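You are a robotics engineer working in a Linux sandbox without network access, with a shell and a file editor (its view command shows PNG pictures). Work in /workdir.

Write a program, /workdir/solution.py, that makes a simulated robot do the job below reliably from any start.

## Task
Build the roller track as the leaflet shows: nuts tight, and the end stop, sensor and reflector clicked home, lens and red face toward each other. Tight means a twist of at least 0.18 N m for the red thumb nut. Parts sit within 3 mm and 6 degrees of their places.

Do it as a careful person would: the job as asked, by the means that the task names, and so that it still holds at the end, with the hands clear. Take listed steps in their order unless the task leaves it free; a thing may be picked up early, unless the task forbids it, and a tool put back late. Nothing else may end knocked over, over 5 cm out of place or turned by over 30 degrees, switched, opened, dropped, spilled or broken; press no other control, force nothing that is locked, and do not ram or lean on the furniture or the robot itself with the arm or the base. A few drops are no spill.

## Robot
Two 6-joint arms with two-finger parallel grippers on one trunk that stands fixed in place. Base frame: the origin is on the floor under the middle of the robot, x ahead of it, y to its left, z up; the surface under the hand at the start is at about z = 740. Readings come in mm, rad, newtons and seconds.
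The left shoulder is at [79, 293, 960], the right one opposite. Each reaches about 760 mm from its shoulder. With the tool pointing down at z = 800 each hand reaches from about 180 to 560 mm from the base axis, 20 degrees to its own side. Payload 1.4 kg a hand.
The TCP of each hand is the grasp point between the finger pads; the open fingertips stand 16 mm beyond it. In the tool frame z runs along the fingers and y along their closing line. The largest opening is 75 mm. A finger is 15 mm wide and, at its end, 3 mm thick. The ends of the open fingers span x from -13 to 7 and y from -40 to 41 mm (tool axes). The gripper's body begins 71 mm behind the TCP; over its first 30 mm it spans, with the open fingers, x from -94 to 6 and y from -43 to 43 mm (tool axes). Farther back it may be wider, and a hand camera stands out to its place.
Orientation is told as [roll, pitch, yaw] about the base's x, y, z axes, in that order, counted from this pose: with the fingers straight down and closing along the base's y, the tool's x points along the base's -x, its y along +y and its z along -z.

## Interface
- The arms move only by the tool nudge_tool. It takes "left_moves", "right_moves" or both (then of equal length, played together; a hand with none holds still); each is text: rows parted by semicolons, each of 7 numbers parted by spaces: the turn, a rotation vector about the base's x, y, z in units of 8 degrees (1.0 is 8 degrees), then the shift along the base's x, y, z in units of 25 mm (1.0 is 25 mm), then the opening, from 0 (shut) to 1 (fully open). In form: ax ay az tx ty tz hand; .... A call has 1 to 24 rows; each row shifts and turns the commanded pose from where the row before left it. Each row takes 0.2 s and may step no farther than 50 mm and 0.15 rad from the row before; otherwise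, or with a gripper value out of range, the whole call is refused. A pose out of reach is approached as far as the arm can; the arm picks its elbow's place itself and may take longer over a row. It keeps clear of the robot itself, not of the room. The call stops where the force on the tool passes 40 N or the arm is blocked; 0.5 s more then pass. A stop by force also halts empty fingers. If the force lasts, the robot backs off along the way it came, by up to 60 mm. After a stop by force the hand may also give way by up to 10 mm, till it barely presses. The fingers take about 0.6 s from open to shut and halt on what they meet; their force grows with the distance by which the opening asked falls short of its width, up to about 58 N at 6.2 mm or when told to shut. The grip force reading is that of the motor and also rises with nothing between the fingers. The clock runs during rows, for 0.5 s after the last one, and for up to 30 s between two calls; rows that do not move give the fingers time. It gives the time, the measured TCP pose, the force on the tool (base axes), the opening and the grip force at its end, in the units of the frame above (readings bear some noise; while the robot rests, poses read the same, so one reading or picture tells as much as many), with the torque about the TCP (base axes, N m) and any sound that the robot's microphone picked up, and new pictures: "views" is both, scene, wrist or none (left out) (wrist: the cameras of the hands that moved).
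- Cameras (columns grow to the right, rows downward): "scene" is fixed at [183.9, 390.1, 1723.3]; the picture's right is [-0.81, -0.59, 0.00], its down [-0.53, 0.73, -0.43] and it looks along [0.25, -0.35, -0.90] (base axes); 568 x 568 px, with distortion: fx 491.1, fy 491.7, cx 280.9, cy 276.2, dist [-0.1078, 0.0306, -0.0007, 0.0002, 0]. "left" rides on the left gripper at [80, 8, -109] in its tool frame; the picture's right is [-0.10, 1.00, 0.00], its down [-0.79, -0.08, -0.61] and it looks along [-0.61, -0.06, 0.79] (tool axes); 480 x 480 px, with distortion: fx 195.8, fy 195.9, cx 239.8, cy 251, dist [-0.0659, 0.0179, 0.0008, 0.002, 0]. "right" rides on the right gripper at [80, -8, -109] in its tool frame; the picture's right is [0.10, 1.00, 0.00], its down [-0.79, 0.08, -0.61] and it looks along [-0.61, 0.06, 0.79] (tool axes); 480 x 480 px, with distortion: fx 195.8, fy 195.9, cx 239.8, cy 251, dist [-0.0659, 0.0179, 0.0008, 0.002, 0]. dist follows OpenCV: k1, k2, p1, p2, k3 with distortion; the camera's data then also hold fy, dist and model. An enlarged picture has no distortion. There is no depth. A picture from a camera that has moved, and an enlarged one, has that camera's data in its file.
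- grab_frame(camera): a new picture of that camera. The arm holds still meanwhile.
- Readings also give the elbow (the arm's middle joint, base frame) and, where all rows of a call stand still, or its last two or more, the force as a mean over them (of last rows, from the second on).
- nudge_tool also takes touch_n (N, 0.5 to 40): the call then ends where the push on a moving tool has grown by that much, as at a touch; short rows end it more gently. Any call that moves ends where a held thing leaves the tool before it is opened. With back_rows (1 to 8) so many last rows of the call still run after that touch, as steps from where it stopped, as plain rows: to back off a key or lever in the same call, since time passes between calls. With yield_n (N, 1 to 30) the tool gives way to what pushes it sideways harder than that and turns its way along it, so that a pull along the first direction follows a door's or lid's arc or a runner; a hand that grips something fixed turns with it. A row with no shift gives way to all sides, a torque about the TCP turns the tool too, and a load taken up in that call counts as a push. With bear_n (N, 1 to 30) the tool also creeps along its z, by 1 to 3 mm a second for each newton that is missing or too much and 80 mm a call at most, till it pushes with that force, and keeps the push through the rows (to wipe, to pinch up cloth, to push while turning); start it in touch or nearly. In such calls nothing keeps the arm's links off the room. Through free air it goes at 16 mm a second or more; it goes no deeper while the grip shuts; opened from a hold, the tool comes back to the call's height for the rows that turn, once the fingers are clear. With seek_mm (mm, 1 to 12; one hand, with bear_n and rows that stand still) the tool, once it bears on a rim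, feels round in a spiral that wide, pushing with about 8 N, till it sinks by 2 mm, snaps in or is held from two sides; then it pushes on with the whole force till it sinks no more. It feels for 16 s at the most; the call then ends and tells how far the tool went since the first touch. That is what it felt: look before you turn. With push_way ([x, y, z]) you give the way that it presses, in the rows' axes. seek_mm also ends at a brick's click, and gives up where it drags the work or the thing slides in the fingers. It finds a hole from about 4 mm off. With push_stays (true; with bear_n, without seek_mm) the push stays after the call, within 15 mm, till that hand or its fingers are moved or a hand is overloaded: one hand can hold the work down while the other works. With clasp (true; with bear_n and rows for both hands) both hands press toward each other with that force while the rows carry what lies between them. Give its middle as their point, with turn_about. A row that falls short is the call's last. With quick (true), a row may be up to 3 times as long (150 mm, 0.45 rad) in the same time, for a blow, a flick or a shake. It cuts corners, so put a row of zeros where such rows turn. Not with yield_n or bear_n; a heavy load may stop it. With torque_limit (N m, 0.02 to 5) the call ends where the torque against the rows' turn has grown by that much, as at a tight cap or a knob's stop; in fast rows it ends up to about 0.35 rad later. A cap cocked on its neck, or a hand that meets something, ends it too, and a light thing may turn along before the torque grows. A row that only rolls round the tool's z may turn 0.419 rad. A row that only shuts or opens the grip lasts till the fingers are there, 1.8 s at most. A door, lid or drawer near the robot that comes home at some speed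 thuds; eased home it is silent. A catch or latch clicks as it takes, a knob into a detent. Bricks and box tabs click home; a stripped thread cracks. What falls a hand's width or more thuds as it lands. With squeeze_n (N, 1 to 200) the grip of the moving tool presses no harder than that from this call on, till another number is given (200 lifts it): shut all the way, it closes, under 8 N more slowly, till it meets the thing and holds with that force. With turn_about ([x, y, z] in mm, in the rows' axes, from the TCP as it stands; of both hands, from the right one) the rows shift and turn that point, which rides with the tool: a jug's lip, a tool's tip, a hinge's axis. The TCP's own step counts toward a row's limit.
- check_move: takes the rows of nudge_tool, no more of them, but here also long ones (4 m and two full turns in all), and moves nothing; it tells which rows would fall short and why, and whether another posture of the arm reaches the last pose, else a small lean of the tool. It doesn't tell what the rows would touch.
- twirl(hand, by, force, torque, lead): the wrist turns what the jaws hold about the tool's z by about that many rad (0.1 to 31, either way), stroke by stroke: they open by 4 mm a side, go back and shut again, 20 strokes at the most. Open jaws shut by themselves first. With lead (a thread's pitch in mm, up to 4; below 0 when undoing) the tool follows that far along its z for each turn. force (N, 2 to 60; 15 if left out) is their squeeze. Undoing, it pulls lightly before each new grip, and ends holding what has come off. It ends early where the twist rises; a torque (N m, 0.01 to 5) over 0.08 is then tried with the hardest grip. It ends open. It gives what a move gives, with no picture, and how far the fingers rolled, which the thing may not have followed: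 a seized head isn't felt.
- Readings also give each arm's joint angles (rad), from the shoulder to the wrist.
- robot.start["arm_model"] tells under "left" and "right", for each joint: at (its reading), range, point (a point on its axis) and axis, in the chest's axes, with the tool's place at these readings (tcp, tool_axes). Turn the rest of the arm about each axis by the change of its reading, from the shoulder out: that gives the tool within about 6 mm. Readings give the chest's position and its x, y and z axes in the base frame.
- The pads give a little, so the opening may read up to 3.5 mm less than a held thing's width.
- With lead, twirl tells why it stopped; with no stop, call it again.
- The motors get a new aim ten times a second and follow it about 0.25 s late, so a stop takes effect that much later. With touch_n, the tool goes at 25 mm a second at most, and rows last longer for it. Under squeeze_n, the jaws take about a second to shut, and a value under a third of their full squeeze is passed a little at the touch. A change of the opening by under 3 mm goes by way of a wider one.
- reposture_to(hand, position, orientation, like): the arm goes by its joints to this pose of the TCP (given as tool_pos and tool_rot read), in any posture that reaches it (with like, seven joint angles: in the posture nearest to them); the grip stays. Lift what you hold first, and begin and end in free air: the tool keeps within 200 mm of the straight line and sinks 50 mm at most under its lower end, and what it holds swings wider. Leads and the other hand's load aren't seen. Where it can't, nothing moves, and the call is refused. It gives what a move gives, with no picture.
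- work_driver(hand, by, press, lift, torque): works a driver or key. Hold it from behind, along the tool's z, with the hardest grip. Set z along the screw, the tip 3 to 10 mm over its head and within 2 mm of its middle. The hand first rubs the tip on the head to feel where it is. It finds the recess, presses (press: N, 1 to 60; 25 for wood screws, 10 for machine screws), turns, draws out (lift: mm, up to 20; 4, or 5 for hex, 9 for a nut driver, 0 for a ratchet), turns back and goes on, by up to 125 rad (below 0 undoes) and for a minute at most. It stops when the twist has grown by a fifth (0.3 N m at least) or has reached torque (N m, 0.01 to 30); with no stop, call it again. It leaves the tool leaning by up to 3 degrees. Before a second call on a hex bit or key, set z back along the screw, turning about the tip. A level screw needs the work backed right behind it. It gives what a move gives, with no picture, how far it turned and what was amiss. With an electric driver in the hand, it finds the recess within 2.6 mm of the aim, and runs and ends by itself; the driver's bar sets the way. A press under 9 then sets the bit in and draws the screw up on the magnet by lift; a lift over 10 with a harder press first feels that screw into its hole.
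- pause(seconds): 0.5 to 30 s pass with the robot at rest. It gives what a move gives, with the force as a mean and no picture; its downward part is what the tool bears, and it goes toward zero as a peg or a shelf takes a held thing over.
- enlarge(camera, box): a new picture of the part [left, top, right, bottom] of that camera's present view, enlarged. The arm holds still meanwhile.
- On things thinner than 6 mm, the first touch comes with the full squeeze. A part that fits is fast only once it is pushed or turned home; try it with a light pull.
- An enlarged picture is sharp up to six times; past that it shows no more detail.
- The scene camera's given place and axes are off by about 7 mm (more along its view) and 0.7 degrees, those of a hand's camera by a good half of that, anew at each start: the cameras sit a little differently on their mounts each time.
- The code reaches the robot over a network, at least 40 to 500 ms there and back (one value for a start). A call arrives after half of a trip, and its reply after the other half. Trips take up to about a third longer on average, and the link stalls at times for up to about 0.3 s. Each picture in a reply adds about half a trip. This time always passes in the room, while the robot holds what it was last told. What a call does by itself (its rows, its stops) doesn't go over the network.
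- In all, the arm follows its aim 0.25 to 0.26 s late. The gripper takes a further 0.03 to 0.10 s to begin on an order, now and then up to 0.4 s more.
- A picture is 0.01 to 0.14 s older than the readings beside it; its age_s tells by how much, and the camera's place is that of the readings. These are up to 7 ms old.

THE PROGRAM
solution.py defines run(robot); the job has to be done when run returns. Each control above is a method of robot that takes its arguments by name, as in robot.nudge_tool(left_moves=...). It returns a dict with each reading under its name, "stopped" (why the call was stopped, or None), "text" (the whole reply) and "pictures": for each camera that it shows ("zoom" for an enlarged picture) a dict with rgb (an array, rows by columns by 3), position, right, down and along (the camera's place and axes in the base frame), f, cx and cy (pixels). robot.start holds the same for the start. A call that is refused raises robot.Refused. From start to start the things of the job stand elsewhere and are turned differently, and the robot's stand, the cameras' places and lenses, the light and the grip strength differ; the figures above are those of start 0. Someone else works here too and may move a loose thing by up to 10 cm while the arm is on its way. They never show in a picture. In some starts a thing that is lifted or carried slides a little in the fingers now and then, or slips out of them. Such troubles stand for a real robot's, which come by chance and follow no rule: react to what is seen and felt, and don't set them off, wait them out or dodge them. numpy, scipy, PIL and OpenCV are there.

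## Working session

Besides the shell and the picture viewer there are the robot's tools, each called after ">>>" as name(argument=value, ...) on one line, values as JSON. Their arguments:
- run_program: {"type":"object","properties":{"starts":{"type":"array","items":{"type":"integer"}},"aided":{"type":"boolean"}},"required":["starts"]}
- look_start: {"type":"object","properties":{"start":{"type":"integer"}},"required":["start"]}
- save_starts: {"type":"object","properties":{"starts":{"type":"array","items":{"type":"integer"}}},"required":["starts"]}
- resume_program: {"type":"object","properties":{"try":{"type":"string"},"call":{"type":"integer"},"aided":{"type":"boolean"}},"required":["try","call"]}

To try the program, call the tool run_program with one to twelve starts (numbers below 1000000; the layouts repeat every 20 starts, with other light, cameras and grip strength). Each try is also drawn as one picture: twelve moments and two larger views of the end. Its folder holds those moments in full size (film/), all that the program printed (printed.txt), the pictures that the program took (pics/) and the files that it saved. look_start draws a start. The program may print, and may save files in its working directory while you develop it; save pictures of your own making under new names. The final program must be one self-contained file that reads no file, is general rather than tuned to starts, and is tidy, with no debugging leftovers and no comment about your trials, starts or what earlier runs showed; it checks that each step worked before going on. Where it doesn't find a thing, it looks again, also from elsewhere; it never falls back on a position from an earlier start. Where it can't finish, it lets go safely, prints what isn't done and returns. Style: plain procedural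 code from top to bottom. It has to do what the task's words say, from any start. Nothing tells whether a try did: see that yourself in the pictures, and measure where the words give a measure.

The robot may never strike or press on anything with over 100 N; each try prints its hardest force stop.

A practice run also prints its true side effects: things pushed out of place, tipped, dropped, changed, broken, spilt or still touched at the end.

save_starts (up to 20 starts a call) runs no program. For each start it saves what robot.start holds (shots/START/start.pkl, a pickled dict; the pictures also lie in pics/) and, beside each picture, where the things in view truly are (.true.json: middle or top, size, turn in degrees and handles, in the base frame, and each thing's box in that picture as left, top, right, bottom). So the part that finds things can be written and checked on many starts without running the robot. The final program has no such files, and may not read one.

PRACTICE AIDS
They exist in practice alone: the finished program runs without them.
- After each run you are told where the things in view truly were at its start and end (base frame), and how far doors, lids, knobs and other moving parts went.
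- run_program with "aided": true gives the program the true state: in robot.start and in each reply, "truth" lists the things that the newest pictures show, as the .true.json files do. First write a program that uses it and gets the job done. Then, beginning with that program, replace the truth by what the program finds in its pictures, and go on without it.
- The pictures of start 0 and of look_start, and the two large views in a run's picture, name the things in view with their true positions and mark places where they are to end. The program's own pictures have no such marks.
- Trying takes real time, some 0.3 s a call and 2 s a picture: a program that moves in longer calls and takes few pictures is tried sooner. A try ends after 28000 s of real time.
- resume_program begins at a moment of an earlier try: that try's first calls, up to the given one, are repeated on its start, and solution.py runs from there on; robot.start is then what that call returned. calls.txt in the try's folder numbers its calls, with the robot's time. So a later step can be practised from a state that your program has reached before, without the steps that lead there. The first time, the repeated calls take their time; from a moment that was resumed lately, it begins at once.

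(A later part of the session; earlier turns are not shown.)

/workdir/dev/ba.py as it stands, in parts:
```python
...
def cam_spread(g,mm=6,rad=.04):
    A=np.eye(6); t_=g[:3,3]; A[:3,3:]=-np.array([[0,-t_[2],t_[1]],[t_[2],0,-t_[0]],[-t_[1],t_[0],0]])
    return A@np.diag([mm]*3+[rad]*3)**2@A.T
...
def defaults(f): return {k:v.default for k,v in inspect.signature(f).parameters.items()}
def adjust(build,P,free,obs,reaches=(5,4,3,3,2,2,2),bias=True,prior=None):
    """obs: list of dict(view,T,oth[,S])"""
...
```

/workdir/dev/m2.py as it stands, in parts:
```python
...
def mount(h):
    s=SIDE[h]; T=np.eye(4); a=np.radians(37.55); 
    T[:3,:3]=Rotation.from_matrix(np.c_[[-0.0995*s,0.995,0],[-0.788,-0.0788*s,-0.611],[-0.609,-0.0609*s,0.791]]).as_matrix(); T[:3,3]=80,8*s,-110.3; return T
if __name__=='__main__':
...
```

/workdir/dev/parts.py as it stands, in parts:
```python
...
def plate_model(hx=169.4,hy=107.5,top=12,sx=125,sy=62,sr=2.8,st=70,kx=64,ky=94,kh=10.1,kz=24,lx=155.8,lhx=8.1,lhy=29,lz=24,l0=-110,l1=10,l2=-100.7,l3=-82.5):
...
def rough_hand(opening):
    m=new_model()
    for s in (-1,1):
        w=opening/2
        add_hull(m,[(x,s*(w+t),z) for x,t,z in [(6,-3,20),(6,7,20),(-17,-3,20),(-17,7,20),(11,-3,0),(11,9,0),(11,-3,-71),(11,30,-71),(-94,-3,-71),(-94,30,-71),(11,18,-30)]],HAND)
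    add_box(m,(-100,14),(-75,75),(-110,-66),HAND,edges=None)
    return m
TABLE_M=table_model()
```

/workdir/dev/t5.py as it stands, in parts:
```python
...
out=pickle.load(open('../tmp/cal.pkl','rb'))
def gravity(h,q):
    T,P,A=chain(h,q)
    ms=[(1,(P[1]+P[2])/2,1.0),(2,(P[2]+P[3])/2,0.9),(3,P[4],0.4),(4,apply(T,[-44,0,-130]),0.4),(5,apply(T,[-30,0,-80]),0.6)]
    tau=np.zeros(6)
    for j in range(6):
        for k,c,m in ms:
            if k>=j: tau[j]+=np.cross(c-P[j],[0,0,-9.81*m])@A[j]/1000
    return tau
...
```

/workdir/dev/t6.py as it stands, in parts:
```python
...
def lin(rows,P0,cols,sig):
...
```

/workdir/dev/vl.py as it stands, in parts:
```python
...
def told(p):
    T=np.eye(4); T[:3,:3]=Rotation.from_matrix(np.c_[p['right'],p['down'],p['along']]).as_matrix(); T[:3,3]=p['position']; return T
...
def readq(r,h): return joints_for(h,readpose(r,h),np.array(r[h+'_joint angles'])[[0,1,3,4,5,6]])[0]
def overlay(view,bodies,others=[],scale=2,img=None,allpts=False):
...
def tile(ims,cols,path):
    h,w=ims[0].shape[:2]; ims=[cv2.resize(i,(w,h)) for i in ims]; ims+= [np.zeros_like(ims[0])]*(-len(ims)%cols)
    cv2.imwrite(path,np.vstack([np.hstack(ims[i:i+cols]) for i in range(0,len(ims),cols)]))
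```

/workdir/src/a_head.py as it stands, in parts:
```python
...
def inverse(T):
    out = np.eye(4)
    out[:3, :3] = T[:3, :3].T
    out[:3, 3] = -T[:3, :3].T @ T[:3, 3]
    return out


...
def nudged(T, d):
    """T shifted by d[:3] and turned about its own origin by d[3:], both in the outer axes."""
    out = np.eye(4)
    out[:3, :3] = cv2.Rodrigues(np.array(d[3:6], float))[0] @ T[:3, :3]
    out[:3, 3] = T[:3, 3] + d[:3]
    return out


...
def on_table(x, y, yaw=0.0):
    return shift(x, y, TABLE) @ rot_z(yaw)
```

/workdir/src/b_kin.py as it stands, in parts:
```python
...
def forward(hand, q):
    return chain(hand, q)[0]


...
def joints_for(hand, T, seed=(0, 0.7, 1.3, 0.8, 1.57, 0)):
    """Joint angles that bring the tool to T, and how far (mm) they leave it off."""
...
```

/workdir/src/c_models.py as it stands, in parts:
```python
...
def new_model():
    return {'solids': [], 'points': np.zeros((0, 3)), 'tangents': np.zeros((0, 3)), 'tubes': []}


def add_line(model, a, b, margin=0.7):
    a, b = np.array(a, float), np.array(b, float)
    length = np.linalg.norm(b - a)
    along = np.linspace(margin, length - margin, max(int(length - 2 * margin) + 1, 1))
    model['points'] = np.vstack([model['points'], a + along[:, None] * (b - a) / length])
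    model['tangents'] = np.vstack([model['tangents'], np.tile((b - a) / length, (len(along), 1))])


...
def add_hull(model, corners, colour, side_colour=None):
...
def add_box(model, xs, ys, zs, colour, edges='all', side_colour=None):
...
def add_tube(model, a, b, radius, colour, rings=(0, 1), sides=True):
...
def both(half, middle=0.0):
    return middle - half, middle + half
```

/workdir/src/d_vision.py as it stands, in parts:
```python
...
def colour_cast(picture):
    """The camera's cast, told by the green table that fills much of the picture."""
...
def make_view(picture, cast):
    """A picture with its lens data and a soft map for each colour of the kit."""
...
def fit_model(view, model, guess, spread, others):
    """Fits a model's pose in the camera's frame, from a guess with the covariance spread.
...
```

View /workdir/tmp/a.png

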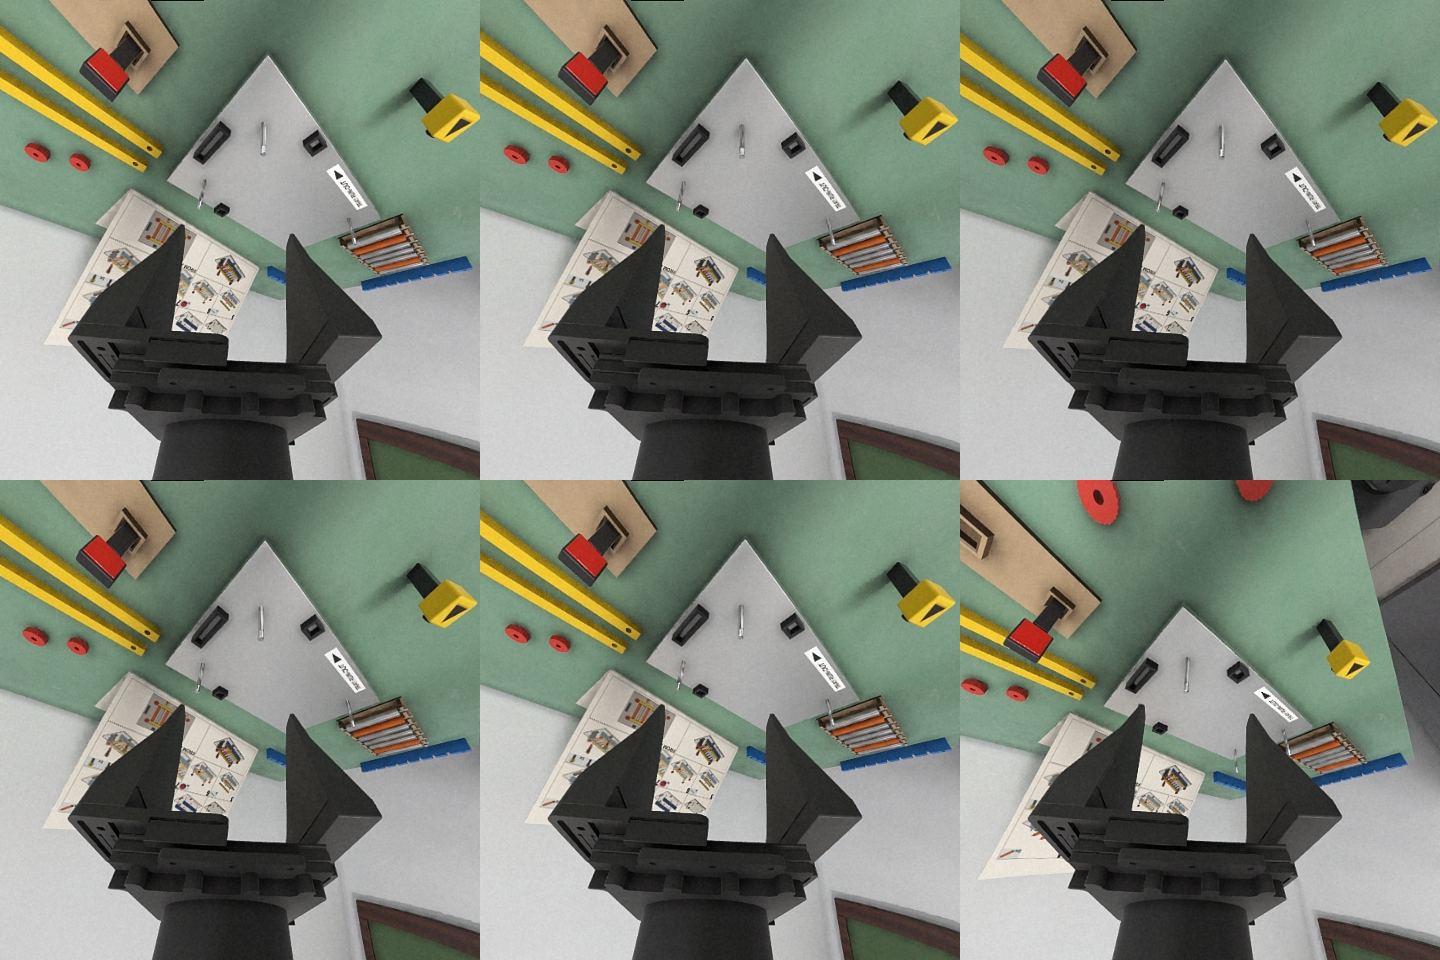

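View /workdir/tmp/b.png

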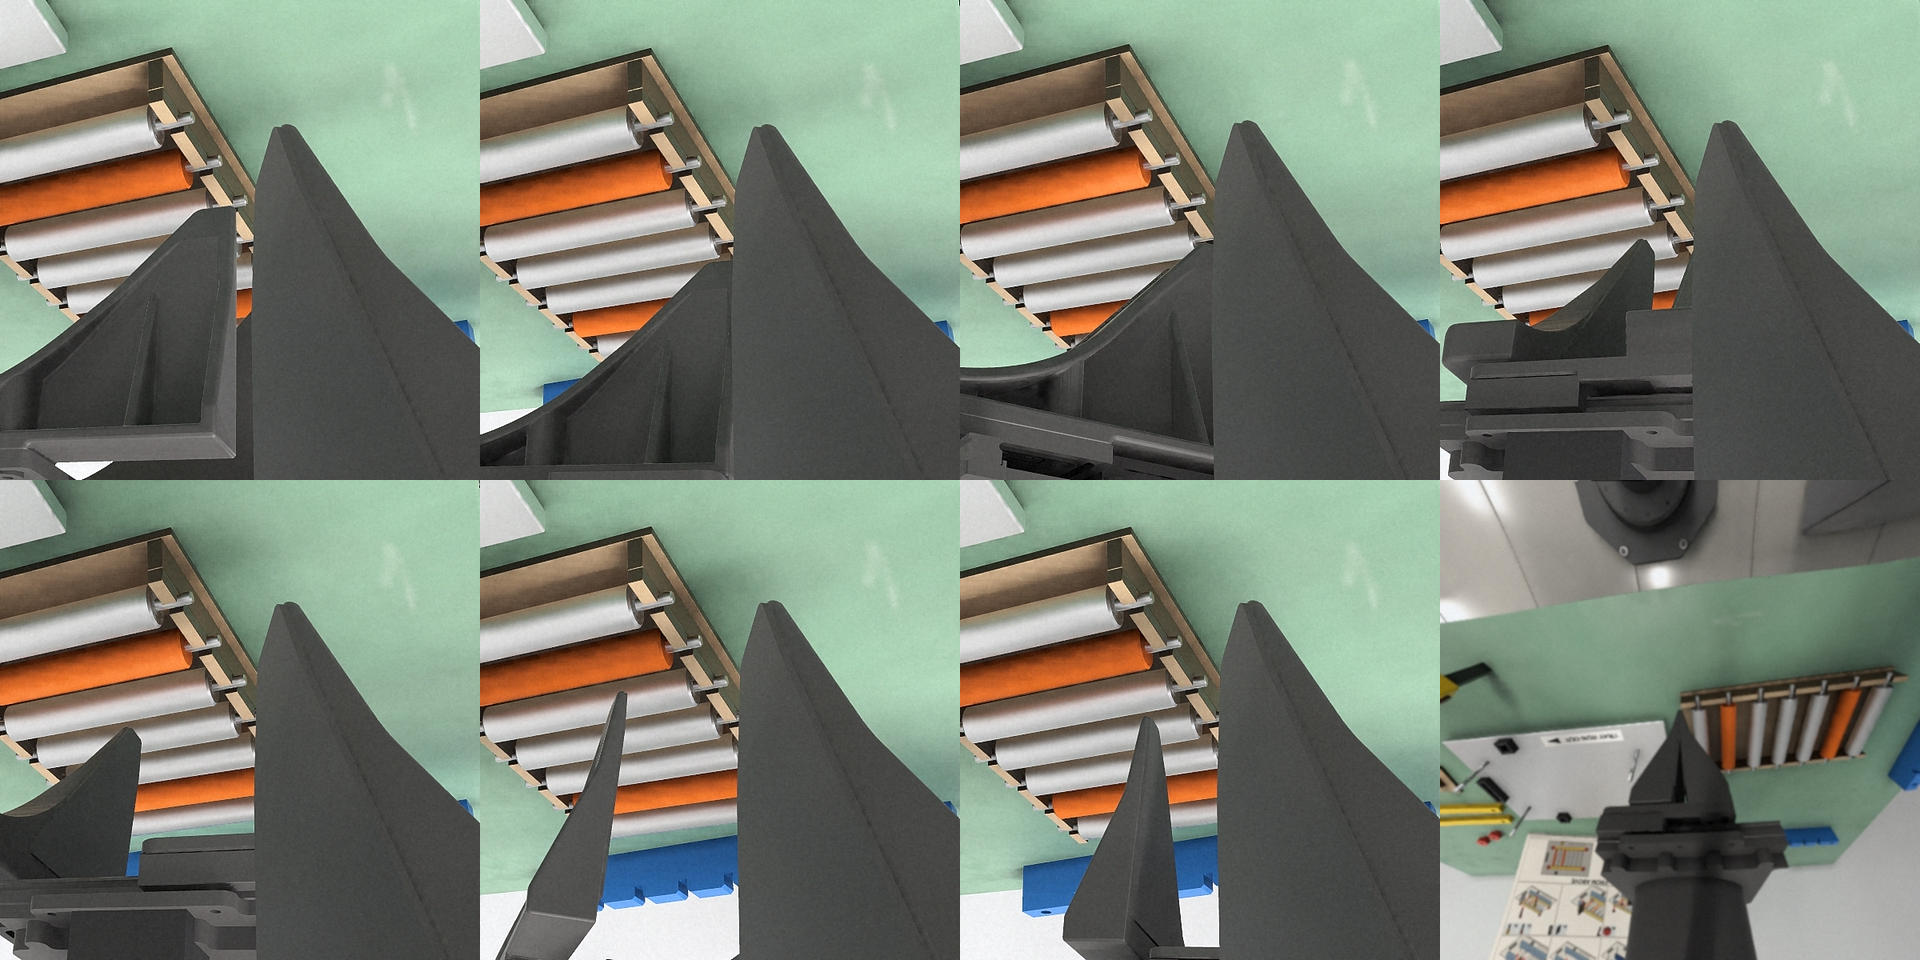

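```bash
cd /workdir/dev; cat > t12.py <<'E'
from t6 import *
L=pickle.load(open('../runs/009_start7/log.pkl','rb')); pm=plate_model()
P0,rows=out[7]; h='right'
for r in rows: r['g']=gravity(r['h'],r['q'])
x,e,w=lin([r for r in rows if r['h']==h],P0,None,np.r_[10,10,.05,[.03]*6,4,4,4,.01,.01,.01,[.0001]*3,[.0001]*3,[.003]*6]); y=x[3:]; P=nudged(P0,[x[0],x[1],0,0,0,x[2]]); M=nudged(mount(h),y[6:12])
rng=np.random.default_rng(0); best=None
for r in L:
    if r['tag'] in('A1','A2','A3'):
        p=r['pictures'][h]; v=make_view(p,colour_cast(p))
        if 'time_s' in r: q=readq(r,h); print(r['tag'],r['time_s'],r['right_joint angles'],r['right_elbow'],r['text'][:0])
        q=joints_for(h,told(p)@inverse(mount(h)),q)[0]; res=[]
        for k in range(40):
            qq=q+(k>0)*np.r_[0,rng.normal(size=3)*.1,0,0] if best is None or k!=1 else best
            C=forward(h,qq+y[:6])@M; oth=[(rough_hand(75),inverse(M)),(TABLE_M,inverse(C))]; g=inverse(C)@P
            T,H,sh,n=fit_model(v,pm,g,cam_spread(g,12,.06),oth); res.append((sh,T))
            if sh>.9: break
        sh,T=max(res,key=lambda a:a[0]); best=joints_for(h,P@inverse(T)@inverse(M),q)[0]-y[:6]
        print('   ',r.get('taken'),round(sh,2),q,best-q,gap(forward(h,best),forward(h,q))*[1,1,1,57,57,57])
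E
python3 t12.py; sed -n 14,30p ../runs/009_start7/calls.txt | cut -c1-200
```

```text
14 9.6 s grab_frame
15 12.2 s pause
16 12.2 s grab_frame
17 13.3 s nudge_tool
18 13.4 s grab_frame
19 13.5 s grab_frame
20 13.6 s grab_frame
21 13.7 s grab_frame
22 16.3 s pause
23 16.3 s grab_frame
24 17.8 s nudge_tool
25 17.9 s grab_frame
26 18.0 s grab_frame
27 18.1 s grab_frame
28 18.2 s grab_frame
29 20.8 s pause
30 20.9 s grab_frameTraceback (most recent call last):
  File "/workdir/dev/t12.py", line 10, in <module>
    if 'time_s' in r: q=readq(r,h); print(r['tag'],r['time_s'],r['right_joint angles'],r['right_elbow'],r['text'][:0])
                                                                                                        ~^^^^^^^^
KeyError: 'text'
```

```bash
cd /workdir/dev; sed -i "s/,r\['text'\]\[:0\]//" t12.py; python3 t12.py
```

```text
A1 9.2 [0.093, 0.977, 0.0, 0.531, 1.304, 1.473, -0.394] [298.0, -278.0, 1108.0]
    None 0.98 [ 0.09  0.97  0.55  1.29  1.47 -0.39] [ 0.   -0.03  0.15 -0.04  0.    0.  ] [-17.33   0.18 -22.44  -0.42   4.32   0.18]
     0.99 [ 0.09  0.98  0.56  1.29  1.47 -0.39] [ 0.   -0.03  0.14 -0.04  0.    0.  ] [-15.88   0.23 -20.93  -0.38   3.86   0.15]
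     0.99 [ 0.09  0.98  0.57  1.29  1.47 -0.39] [ 0.   -0.03  0.13 -0.04  0.    0.  ] [-14.31   0.39 -18.62  -0.33   3.36   0.15]
     0.99 [ 0.09  0.97  0.57  1.29  1.47 -0.39] [ 0.   -0.04  0.13 -0.04  0.    0.  ] [-12.94   0.43 -16.22  -0.3    2.87   0.18]
     1.0 [ 0.09  0.97  0.57  1.29  1.47 -0.39] [ 0.   -0.05  0.14 -0.05  0.    0.  ] [-11.74   0.6  -13.78  -0.24   2.28   0.16]
     0.99 [ 0.09  0.98  0.56  1.29  1.48 -0.39] [ 0.   -0.08  0.15 -0.08  0.   -0.  ] [-5.98  0.89 -1.2   0.04 -0.48  0.16]
A2 13.3 [-0.017, 0.417, 0.0, 1.637, 0.737, 1.269, -0.604] [187.0, -302.0, 1201.1]
    None 0.97 [-0.02  0.41  1.64  0.73  1.27 -0.6 ] [ 0.01  0.07 -0.25  0.08  0.    0.  ] [45.26  1.41 39.41 -0.16 -5.02  0.03]
     0.97 [-0.02  0.42  1.64  0.74  1.27 -0.6 ] [ 0.01  0.06 -0.24  0.07  0.    0.  ] [45.51  1.59 41.09 -0.14 -5.58  0.05]
     0.97 [-0.02  0.43  1.65  0.74  1.27 -0.6 ] [ 0.01  0.06 -0.23  0.07  0.    0.  ] [46.14  1.58 42.93 -0.19 -6.07  0.05]
     0.97 [-0.02  0.43  1.65  0.74  1.27 -0.6 ] [ 0.01  0.05 -0.23  0.06  0.    0.  ] [47.05  1.34 43.37 -0.19 -6.35  0.07]
     0.96 [-0.02  0.42  1.66  0.74  1.27 -0.6 ] [ 0.    0.04 -0.21  0.05  0.    0.  ] [46.59  1.06 43.89 -0.15 -6.78  0.04]
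     0.98 [-0.02  0.42  1.66  0.72  1.27 -0.6 ] [ 0.    0.01 -0.01  0.    0.    0.  ] [ 2.33  1.74  0.32 -0.05 -0.09  0.11]
A3 17.8 [0.223, 0.972, 0.0, 0.7, 1.063, 1.51, -0.131] [292.1, -247.1, 1109.0]
    None 0.97 [ 0.22  0.97  0.72  1.05  1.51 -0.13] [-0.    0.    0.06  0.01  0.   -0.01] [-12.72  -4.97 -17.67  -0.96   3.46   0.14]
     0.98 [ 0.22  0.97  0.7   1.06  1.51 -0.13] [-0.    0.01  0.06  0.01  0.   -0.01] [-14.17  -5.68 -20.48  -1.07   4.05   0.08]
     0.98 [ 0.22  0.97  0.71  1.06  1.51 -0.13] [-0.    0.02  0.05  0.02  0.   -0.01] [-14.89  -5.9  -23.86  -1.18   4.61   0.06]
     0.97 [ 0.22  0.97  0.71  1.06  1.51 -0.13] [-0.    0.02  0.04  0.03  0.   -0.01] [-15.51  -6.1  -22.17  -1.22   4.74   0.06]
     0.96 [ 0.22  0.97  0.72  1.06  1.51 -0.13] [-0.    0.02  0.03  0.03  0.   -0.01] [-13.56  -5.8  -19.05  -1.08   4.18   0.04]
     0.94 [ 0.22  0.97  0.7   1.07  1.51 -0.13] [-0.   -0.01  0.01  0.    0.   -0.  ] [-2.02 -3.03  1.69 -0.24  0.18  0.  ]
```

```bash
cd /workdir/dev
cat >> parts.py <<'E'
def finger_model(opening=75,xt=1.5,t0=3,t1=5,t2=10,t3=20,b0=-13,b1=-24,b2=-40,b3=-58,z0=16,z1=0,z2=-22,z3=-45,x1=5,i0=0):
    m=new_model()
    st=[(z0,xt,b0,i0,t0),(z1,x1,b1,0,t1),(z2,6,b2,.5,t2),(z3,6,b3,1.5,t3)]
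    for s in (-1,1):
        loops=[[(xf,s*(opening/2+ti),z),(xf,s*(opening/2+to),z),(xb,s*(opening/2+ti+2),z),(xb,s*(opening/2+ti),z)] for z,xf,xb,ti,to in st]
        for a,b in zip(loops,loops[1:]):
            add_hull(m,a+b,BLACK)
            for k in (0,1,3): add_line(m,a[k],b[k],0.27)
        add_line(m,loops[0][0],loops[0][1],0.27); add_line(m,loops[0][0],loops[0][3],0.27)
    return m
E
cat > t13.py <<'E'
from t6 import *
obs=[]; fm=finger_model()
def mspread(T,mm,rad): return cam_spread(T,mm,rad)
for s in range(10):
    r=pickle.load(open(f'../runs/006_start{s}/log.pkl','rb'))[1]
    for h in HANDS:
        p=r['pictures'][h]; v=make_view(p,colour_cast(p)); g=inverse(mount(h)); S=mspread(g,3,.005)
        T,H,sh,n=fit_model(v,fm,g,S,[]); obs.append(dict(view=v,T=T,oth=[],T0=g,S=S,tag=(s,h)))
for s in range(10,20):
    r=pickle.load(open(f'../shots/{s}/start.pkl','rb'))
    for h in HANDS:
        p=r['pictures'][h]; v=make_view(p,colour_cast(p)); g=inverse(mount(h)); S=mspread(g,3,.005)
        T,H,sh,n=fit_model(v,fm,g,S,[]); obs.append(dict(view=v,T=T,oth=[],T0=g,S=S,tag=(s,h)))
D=defaults(finger_model)
for rep in range(3):
    D=adjust(finger_model,D,['xt','t0','t1','t2','t3','b0','b1','b2','b3','z2','x1'],obs,reaches=(6,5,4,3,2,2))
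    fm=finger_model(**D)
    for o in obs: o['T'],H,o['sh'],n=fit_model(o['view'],fm,o['T0'],o['S'],[])
E=np.array([gap(inverse(o['T']),inverse(o['T0']))*[1,1,1,57,57,57] for o in obs]); print(E.mean(0),E.std(0),np.array([o['sh'] for o in obs]))
for o,e in zip(obs,E):
    if o['tag'][0] in (0,3,7): print(o['tag'],e)
tile([overlay(o['view'],[(fm,o['T'])],[],scale=4)[800:1500,240:1700] for o in obs[:4]],2,'../tmp/a.png')
E
time python3 t13.py
```

```text
rms 0.20 n 5073 xt=4.64(0.26) t0=2.74(0.11) t1=5.05(0.32) t2=6.77(0.18) t3=20.21(0.28) b0=-6.37(0.34) b1=-20.15(0.29) b2=-30.04(0.50) b3=-55.51(0.26) z2=-12.64(0.46) x1=5.31(0.44)
rms 0.20 n 5073 xt=4.64(0.26) t0=2.73(0.10) t1=5.03(0.32) t2=6.77(0.18) t3=20.22(0.28) b0=-6.36(0.34) b1=-20.14(0.29) b2=-30.03(0.50) b3=-55.52(0.26) z2=-12.61(0.46) x1=5.34(0.43)
rms 0.20 n 5076 xt=4.64(0.26) t0=2.73(0.10) t1=5.03(0.32) t2=6.77(0.18) t3=20.22(0.28) b0=-6.35(0.34) b1=-20.14(0.29) b2=-30.03(0.50) b3=-55.51(0.26) z2=-12.62(0.46) x1=5.34(0.43)
[-0.51 -0.06  1.12 -0.13  0.01  0.01] [3.34 2.26 3.45 0.2  0.13 0.15] [0.94 0.93 0.94 0.94 0.94 0.93 0.92 0.95 0.92 0.95 0.93 0.92 0.93 0.93 0.93 0.94 0.9  0.92 0.93 0.94 0.85 0.9  0.85 0.92 0.89 0.92 0.82 0.71 0.88 0.82 0.83 0.93 0.92 0.9  0.83 0.95 0.63 0.71 0.8
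 0.91]
(0, 'left') [ 1.11 -2.26 -0.37 -0.2   0.09 -0.02]
(0, 'right') [-2.76  1.49  3.05 -0.24  0.02 -0.06]
(3, 'left') [-1.72 -4.   -1.58 -0.03  0.19  0.06]
(3, 'right') [-4.84 -0.07  5.57 -0.43  0.12  0.17]
(7, 'left') [ 2.44  0.06 -0.36  0.11 -0.06 -0.19]
(7, 'right') [-3.71  2.5   7.43  0.12 -0.07 -0.16]
real	0m6.946s
user	0m6.371s
sys	0m0.623s
```

View /workdir/tmp/a.png

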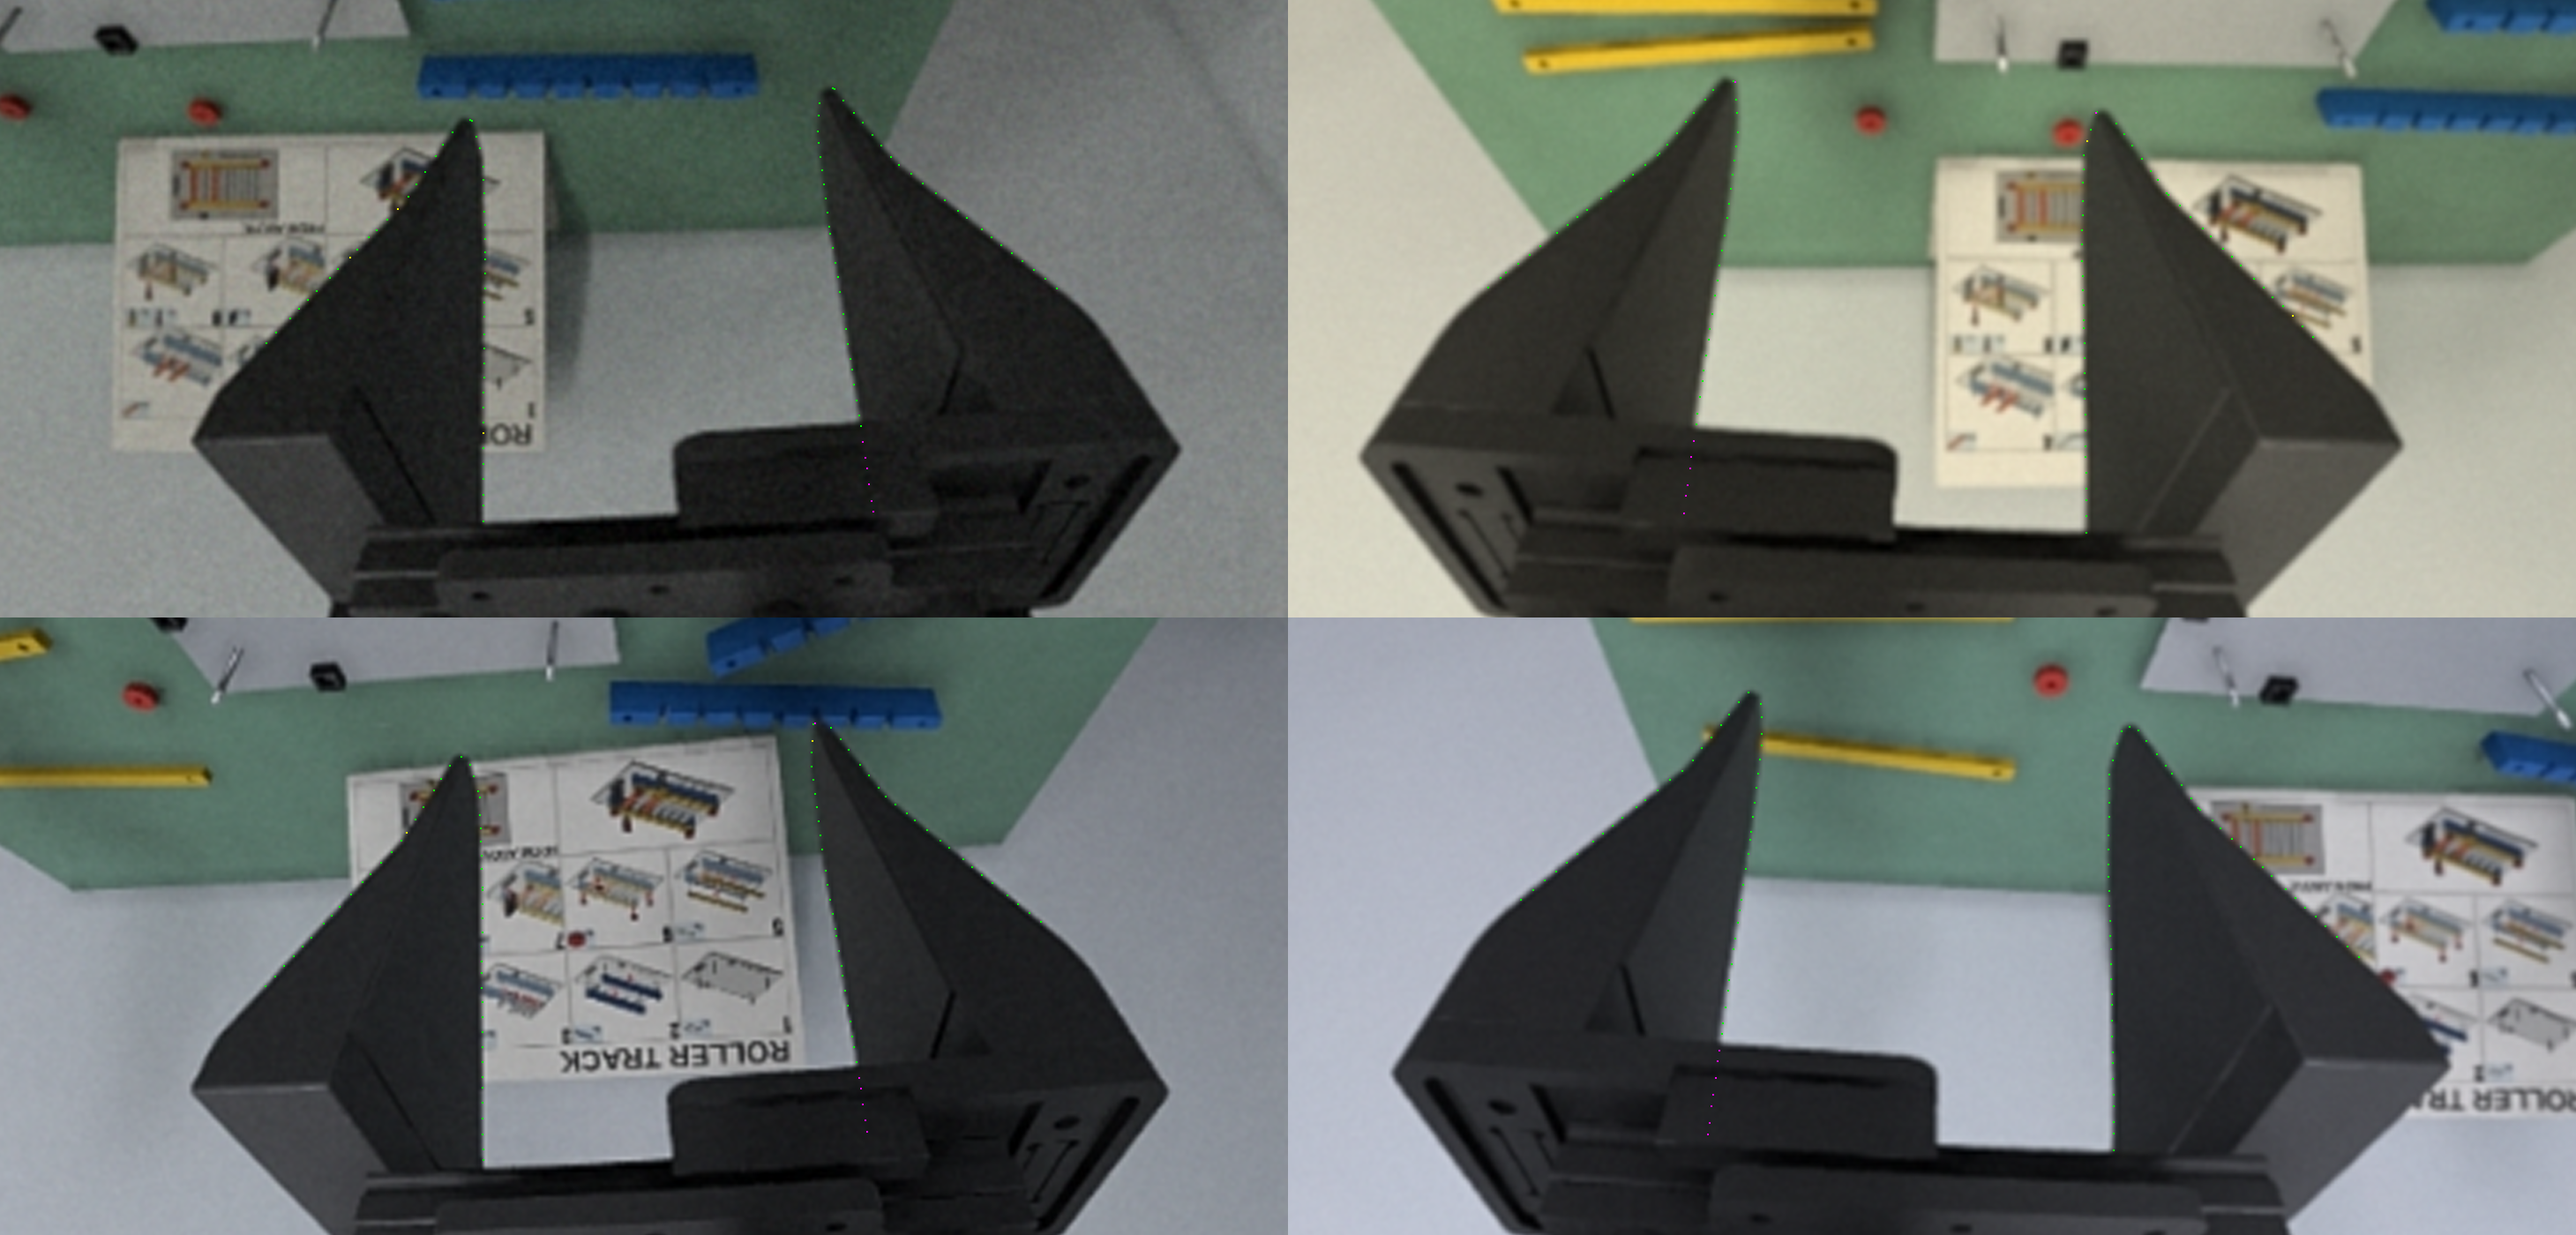

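```bash
cd /workdir/dev; python3 - <<'E'
s=open('parts.py').read()
s=s.replace("def finger_model(opening=75,xt=1.5,t0=3,t1=5,t2=10,t3=20,b0=-13,b1=-24,b2=-40,b3=-58,z0=16,z1=0,z2=-22,z3=-45,x1=5,i0=0):","def finger_model(opening=75,xt=5.7,t0=2.73,t1=5.03,t2=6.77,t3=20.2,b0=-5.3,b1=-19,b2=-28.9,b3=-54.4,z0=16,z1=0,z2=-12.6,z3=-45,x1=6.4,i0=0):").replace("(z2,6,b2,.5,t2),(z3,6,b3,1.5,t3)","(z2,7.1,b2,.5,t2),(z3,7.1,b3,1.5,t3)")
s+='''
def cradle_model(hl=126,hy=60,wt=5,H=26,fl=3,pitch=36,az=20,nw=4,hb=50,r=9,pr=2.5):
    m=new_model()
    add_box(m,both(hl),both(hy),(0,fl),WOOD)
    xs=[-hl]+[(k-3)*pitch+s*nw for k in range(7) for s in (-1,1)]+[hl]
    for s in (-1,1):
        ys=sorted((s*hy,s*(hy-wt)))
        add_box(m,both(hl),ys,(fl,az-pr),WOOD,edges=None)
        for a,b in zip(xs[::2],xs[1::2]): add_box(m,(a,b),ys,(az-pr,H),WOOD,edges='top')
        for x in both(hl):
            for y in ys: add_line(m,(x,y,fl),(x,y,H))
    for k in range(7):
        x=(k-3)*pitch; add_tube(m,(x,-hb,az),(x,hb,az),r,ORANGE if k in(1,5) else GREY)
        for s in (-1,1): add_tube(m,(x,s*hb,az),(x,s*67,az),pr,GREY,rings=(1,))
    return m
def stop_model(hx=4,hy=25,H=60):
    m=new_model(); add_box(m,both(hx),both(hy),(0,H),BLACK); return m
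def sensor_model(p=5.5,z0=50,z1=78,x0=-10,x1=10,hy=9,lr=4.5,lz=64,lx=12):
    m=new_model(); add_box(m,both(p),both(p),(0,z0),BLACK); add_box(m,(x0,x1),both(hy),(z0,z1),YELLOW)
    add_tube(m,(x1,0,lz),(lx,0,lz),lr,MARK,rings=(1,),sides=False)
    return m
def reflector_model(p=5.5,z0=48,z1=80,x0=-5,x1=5,hy=12,ry=11,r0=49,r1=79,rx=6):
    m=new_model(); add_box(m,both(p),both(p),(0,z0),BLACK); add_box(m,(x0,x1),both(hy),(z0,z1),BLACK); add_box(m,(x1,rx),both(ry),(r0,r1),RED)
    return m
def holder_model(hx=95,hy=35,t=6,sz=14,a=65,b=-5,c=-70,k=9.5,ex=8,ey=29,ez=66,p=5.5,z0=54,z1=86,y0=-5,y1=5,rh=12,ry=11,r0=55,r1=85,rx=-6):
    m=new_model(); add_box(m,both(hx),both(hy),(0,t),WOOD)
    add_box(m,both(ex,a),both(ey),(t,sz),WOOD); add_box(m,both(k,b),both(k),(t,sz),WOOD); add_box(m,both(k,c),both(k),(t,sz),WOOD)
    add_box(m,both(4,a),both(25),(t,ez),BLACK)
    add_box(m,both(p,c),both(p),(t,z0),BLACK); add_box(m,both(rh,c),(y0,y1),(z0,z1),BLACK); add_box(m,both(ry,c),(rx,y0),(r0,r1),RED)
    return m
'''
open('parts.py','w').write(s)
E
sed -i 's/80,8\*s,-110.3/80,8*s,-109/' m2.py
cat > cal3.py <<'E'
from t6 import *
def calib(s):
    P0,rows=out[s]; res={}
    for r in rows: r['g']=gravity(r['h'],r['q'])
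    for h in HANDS:
        x,e,w=lin([r for r in rows if r['h']==h],P0,None,np.r_[.5,.5,.004,[.03]*6,4,4,4,.006,.006,.006,[.0001]*3,[.0001]*3,[.003]*6]); y=x[3:]; res[h]=(y[:6],nudged(mount(h),y[6:12]))
    return res
def views(s,cal):
    L=pickle.load(open(f'../runs/007_start{s}/log.pkl','rb')); vs=[]
    for i,r in enumerate(L[1:],1):
        h=r['cmd'][0]; p=r['pictures'][h]; cast=colour_cast(p); C=forward(h,readq(r,h)+cal[h][0])@cal[h][1]
        for key in r['pictures']:
            if key in (h,'zoom'):
                Ck=C@inverse(told(p))@told(r['pictures'][key])
                vs.append(dict(i=i,key=key,h=h,view=make_view(r['pictures'][key],cast),C=Ck,oth=[(rough_hand(75),inverse(cal[h][1])),(TABLE_M,inverse(Ck))]))
    return vs
def collect(vs,model,P,extra=[],mm=3,rad=.015,minn=40,minsh=.5,show=False):
    obs=[]
    for v in vs:
        g=inverse(v['C'])@P; oth=v['oth']+[(m,inverse(v['C'])@X) for m,X in extra]; S=cam_spread(g,mm,rad)
        T,H,sh,n=fit_model(v['view'],model,g,S,oth)
        if n>minn and sh>minsh: obs.append(dict(view=v['view'],T=T,oth=oth,C=v['C'],key=v['key'],i=v['i'],n=n,sh=sh,T0=g,S=S))
    X=np.array([gap(o['C']@o['T'],P) for o in obs]); print(len(obs),'zooms',sum(o['key']=='zoom' for o in obs),'median shift',np.median(X,0)*[1,1,1,57,57,57],'share',np.median([o['sh'] for o in obs]))
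    return obs,nudged(P,np.median(X,0)*[1,1,0,0,0,1])
E
cat > t14.py <<'E'
from cal3 import *
P0,rows=out[3]; out[3]=(on_table(585,70,-90),rows)
vs=views(3,calib(3)); ims=[]
for name,build,P,free in (('rail',rail_model,on_table(620,411,-80),['hw','pitch','nw','nb','cw','cd','hx','hr']),('strip',strip_model,on_table(614,-284,-85),['hw','H','hx','hr']),('nut',nut_model,on_table(417,-99),['r','z0','hr']),
    ('cradle',cradle_model,on_table(457,373,79),['hl','hy','wt','H','fl','nw','hb','r','pr']),('holder',holder_model,on_table(475,-240,-90),['hx','hy','sz','a','b','c','k','ex','ey','p','z0','z1','y0','y1','rh','ry','r0','r1','rx'])):
    D=defaults(build); print(name)
    for rep in range(2):
        obs,P=collect(vs,build(**D),P,minsh=.3 if rep==0 else .55)
        D=adjust(build,D,free,obs,reaches=(4,3,3,3,2,2))
    obs.sort(key=lambda o:-o['n']*(1+3*(o['key']=='zoom')))
    ims+=[overlay(o['view'],[(build(**D),o['T'])],o['oth'],scale=1.4) for o in obs[:2 if name in('cradle','holder','rail') else 1]]
tile(ims,4,'../tmp/a.png')
E
time python3 t14.py
```

```text
rail
29 zooms 4 median shift [ 1.03  1.74 -0.41  0.11 -0.19  0.09] share 1.0
rms 0.30 n 4710 hw=8.02(0.02) pitch=32.05(0.02) nw=3.11(0.03) nb=24.89(0.08) cw=1.91(0.06) cd=2.33(0.11) hx=125.00(0.11) hr=3.62(0.07)
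26 zooms 4 median shift [ 0.37  0.46 -0.52  0.09 -0.16 -0.05] share 1.0
rms 0.30 n 4283 hw=8.03(0.02) pitch=32.05(0.02) nw=3.11(0.03) nb=24.89(0.08) cw=1.91(0.06) cd=2.31(0.11) hx=125.02(0.11) hr=3.62(0.07)
strip
22 zooms 3 median shift [ 2.58 -0.62 -0.52 -0.14 -0.09  0.54] share 0.9840909090909091
rms 0.32 n 2867 hw=7.95(0.04) H=11.04(0.09) hx=125.29(0.09) hr=3.82(0.05)
27 zooms 4 median shift [ 0.02 -0.31  0.62  0.03 -0.15  0.15] share 1.0
rms 0.30 n 3433 hw=8.01(0.03) H=11.02(0.08) hx=125.19(0.11) hr=3.79(0.06)
nut
2 zooms 2 median shift [-0.31  0.43  0.14  0.04 -0.25  0.  ] share 0.5831983805668015
rms 0.72 n 241 r=12.69(0.10) z0=3.81(0.15) hr=3.23(0.04)
2 zooms 2 median shift [ 0.19 -0.01 -0.77 -0.2   0.05  0.09] share 0.7180161943319838
rms 0.77 n 247 r=12.73(0.10) z0=5.02(0.20) hr=3.24(0.04)
cradle
35 zooms 4 median shift [ 1.15  1.32  0.6   0.14 -0.01  0.14] share 0.49242424242424243
rms 0.63 n 11692 hl=126.04(0.18) hy=61.31(0.04) wt=5.77(0.03) H=23.33(0.10) fl=2.94(0.65) nw=3.23(0.07) hb=50.96(0.03) r=8.73(0.01) pr=1.62(0.02)
16 zooms 0 median shift [-0.38  0.76  0.52 -0.07 -0.15  0.22] share 0.6721017495243335
rms 0.56 n 5796 hl=125.81(0.23) hy=62.17(0.06) wt=5.86(0.05) H=22.58(0.16) fl=3.36(0.50) nw=3.85(0.16) hb=51.57(0.06) r=8.67(0.02) pr=1.63(0.04)
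holder
35 zooms 3 median shift [ 1.6  -0.65 -2.24  0.03 -0.16  0.1 ] share 0.8770491803278688
rms 0.41 n 5865 hx=95.33(0.12) hy=34.90(0.04) sz=13.03(0.15) a=64.50(0.14) b=-5.99(0.16) c=-70.59(0.13) k=9.67(0.08) ex=8.21(0.11) ey=29.08(0.15) p=5.60(0.03) z0=57.33(0.16) z1=86.11(0.16) y0=-5.29(0.07) y1=4.69(0.07) rh=11.37(0.05) ry=10.37(0.07) r0=58.05(0.22) r1=85.48(0.19) rx=-5.87(0.08)
36 zooms 3 median shift [-0.13 -0.42 -1.82 -0.07 -0.1   0.02] share 0.922505004289391
rms 0.35 n 6302 hx=95.52(0.12) hy=34.97(0.04) sz=14.28(0.11) a=64.82(0.14) b=-5.22(0.09) c=-70.66(0.12) k=11.25(0.04) ex=8.69(0.10) ey=29.01(0.15) p=5.64(0.03) z0=57.03(0.16) z1=86.02(0.16) y0=-5.35(0.07) y1=4.59(0.06) rh=11.44(0.05) ry=10.39(0.07) r0=57.91(0.21) r1=85.22(0.19) rx=-6.02(0.08)
real	0m39.008s
user	0m37.969s
sys	0m1.163s
```

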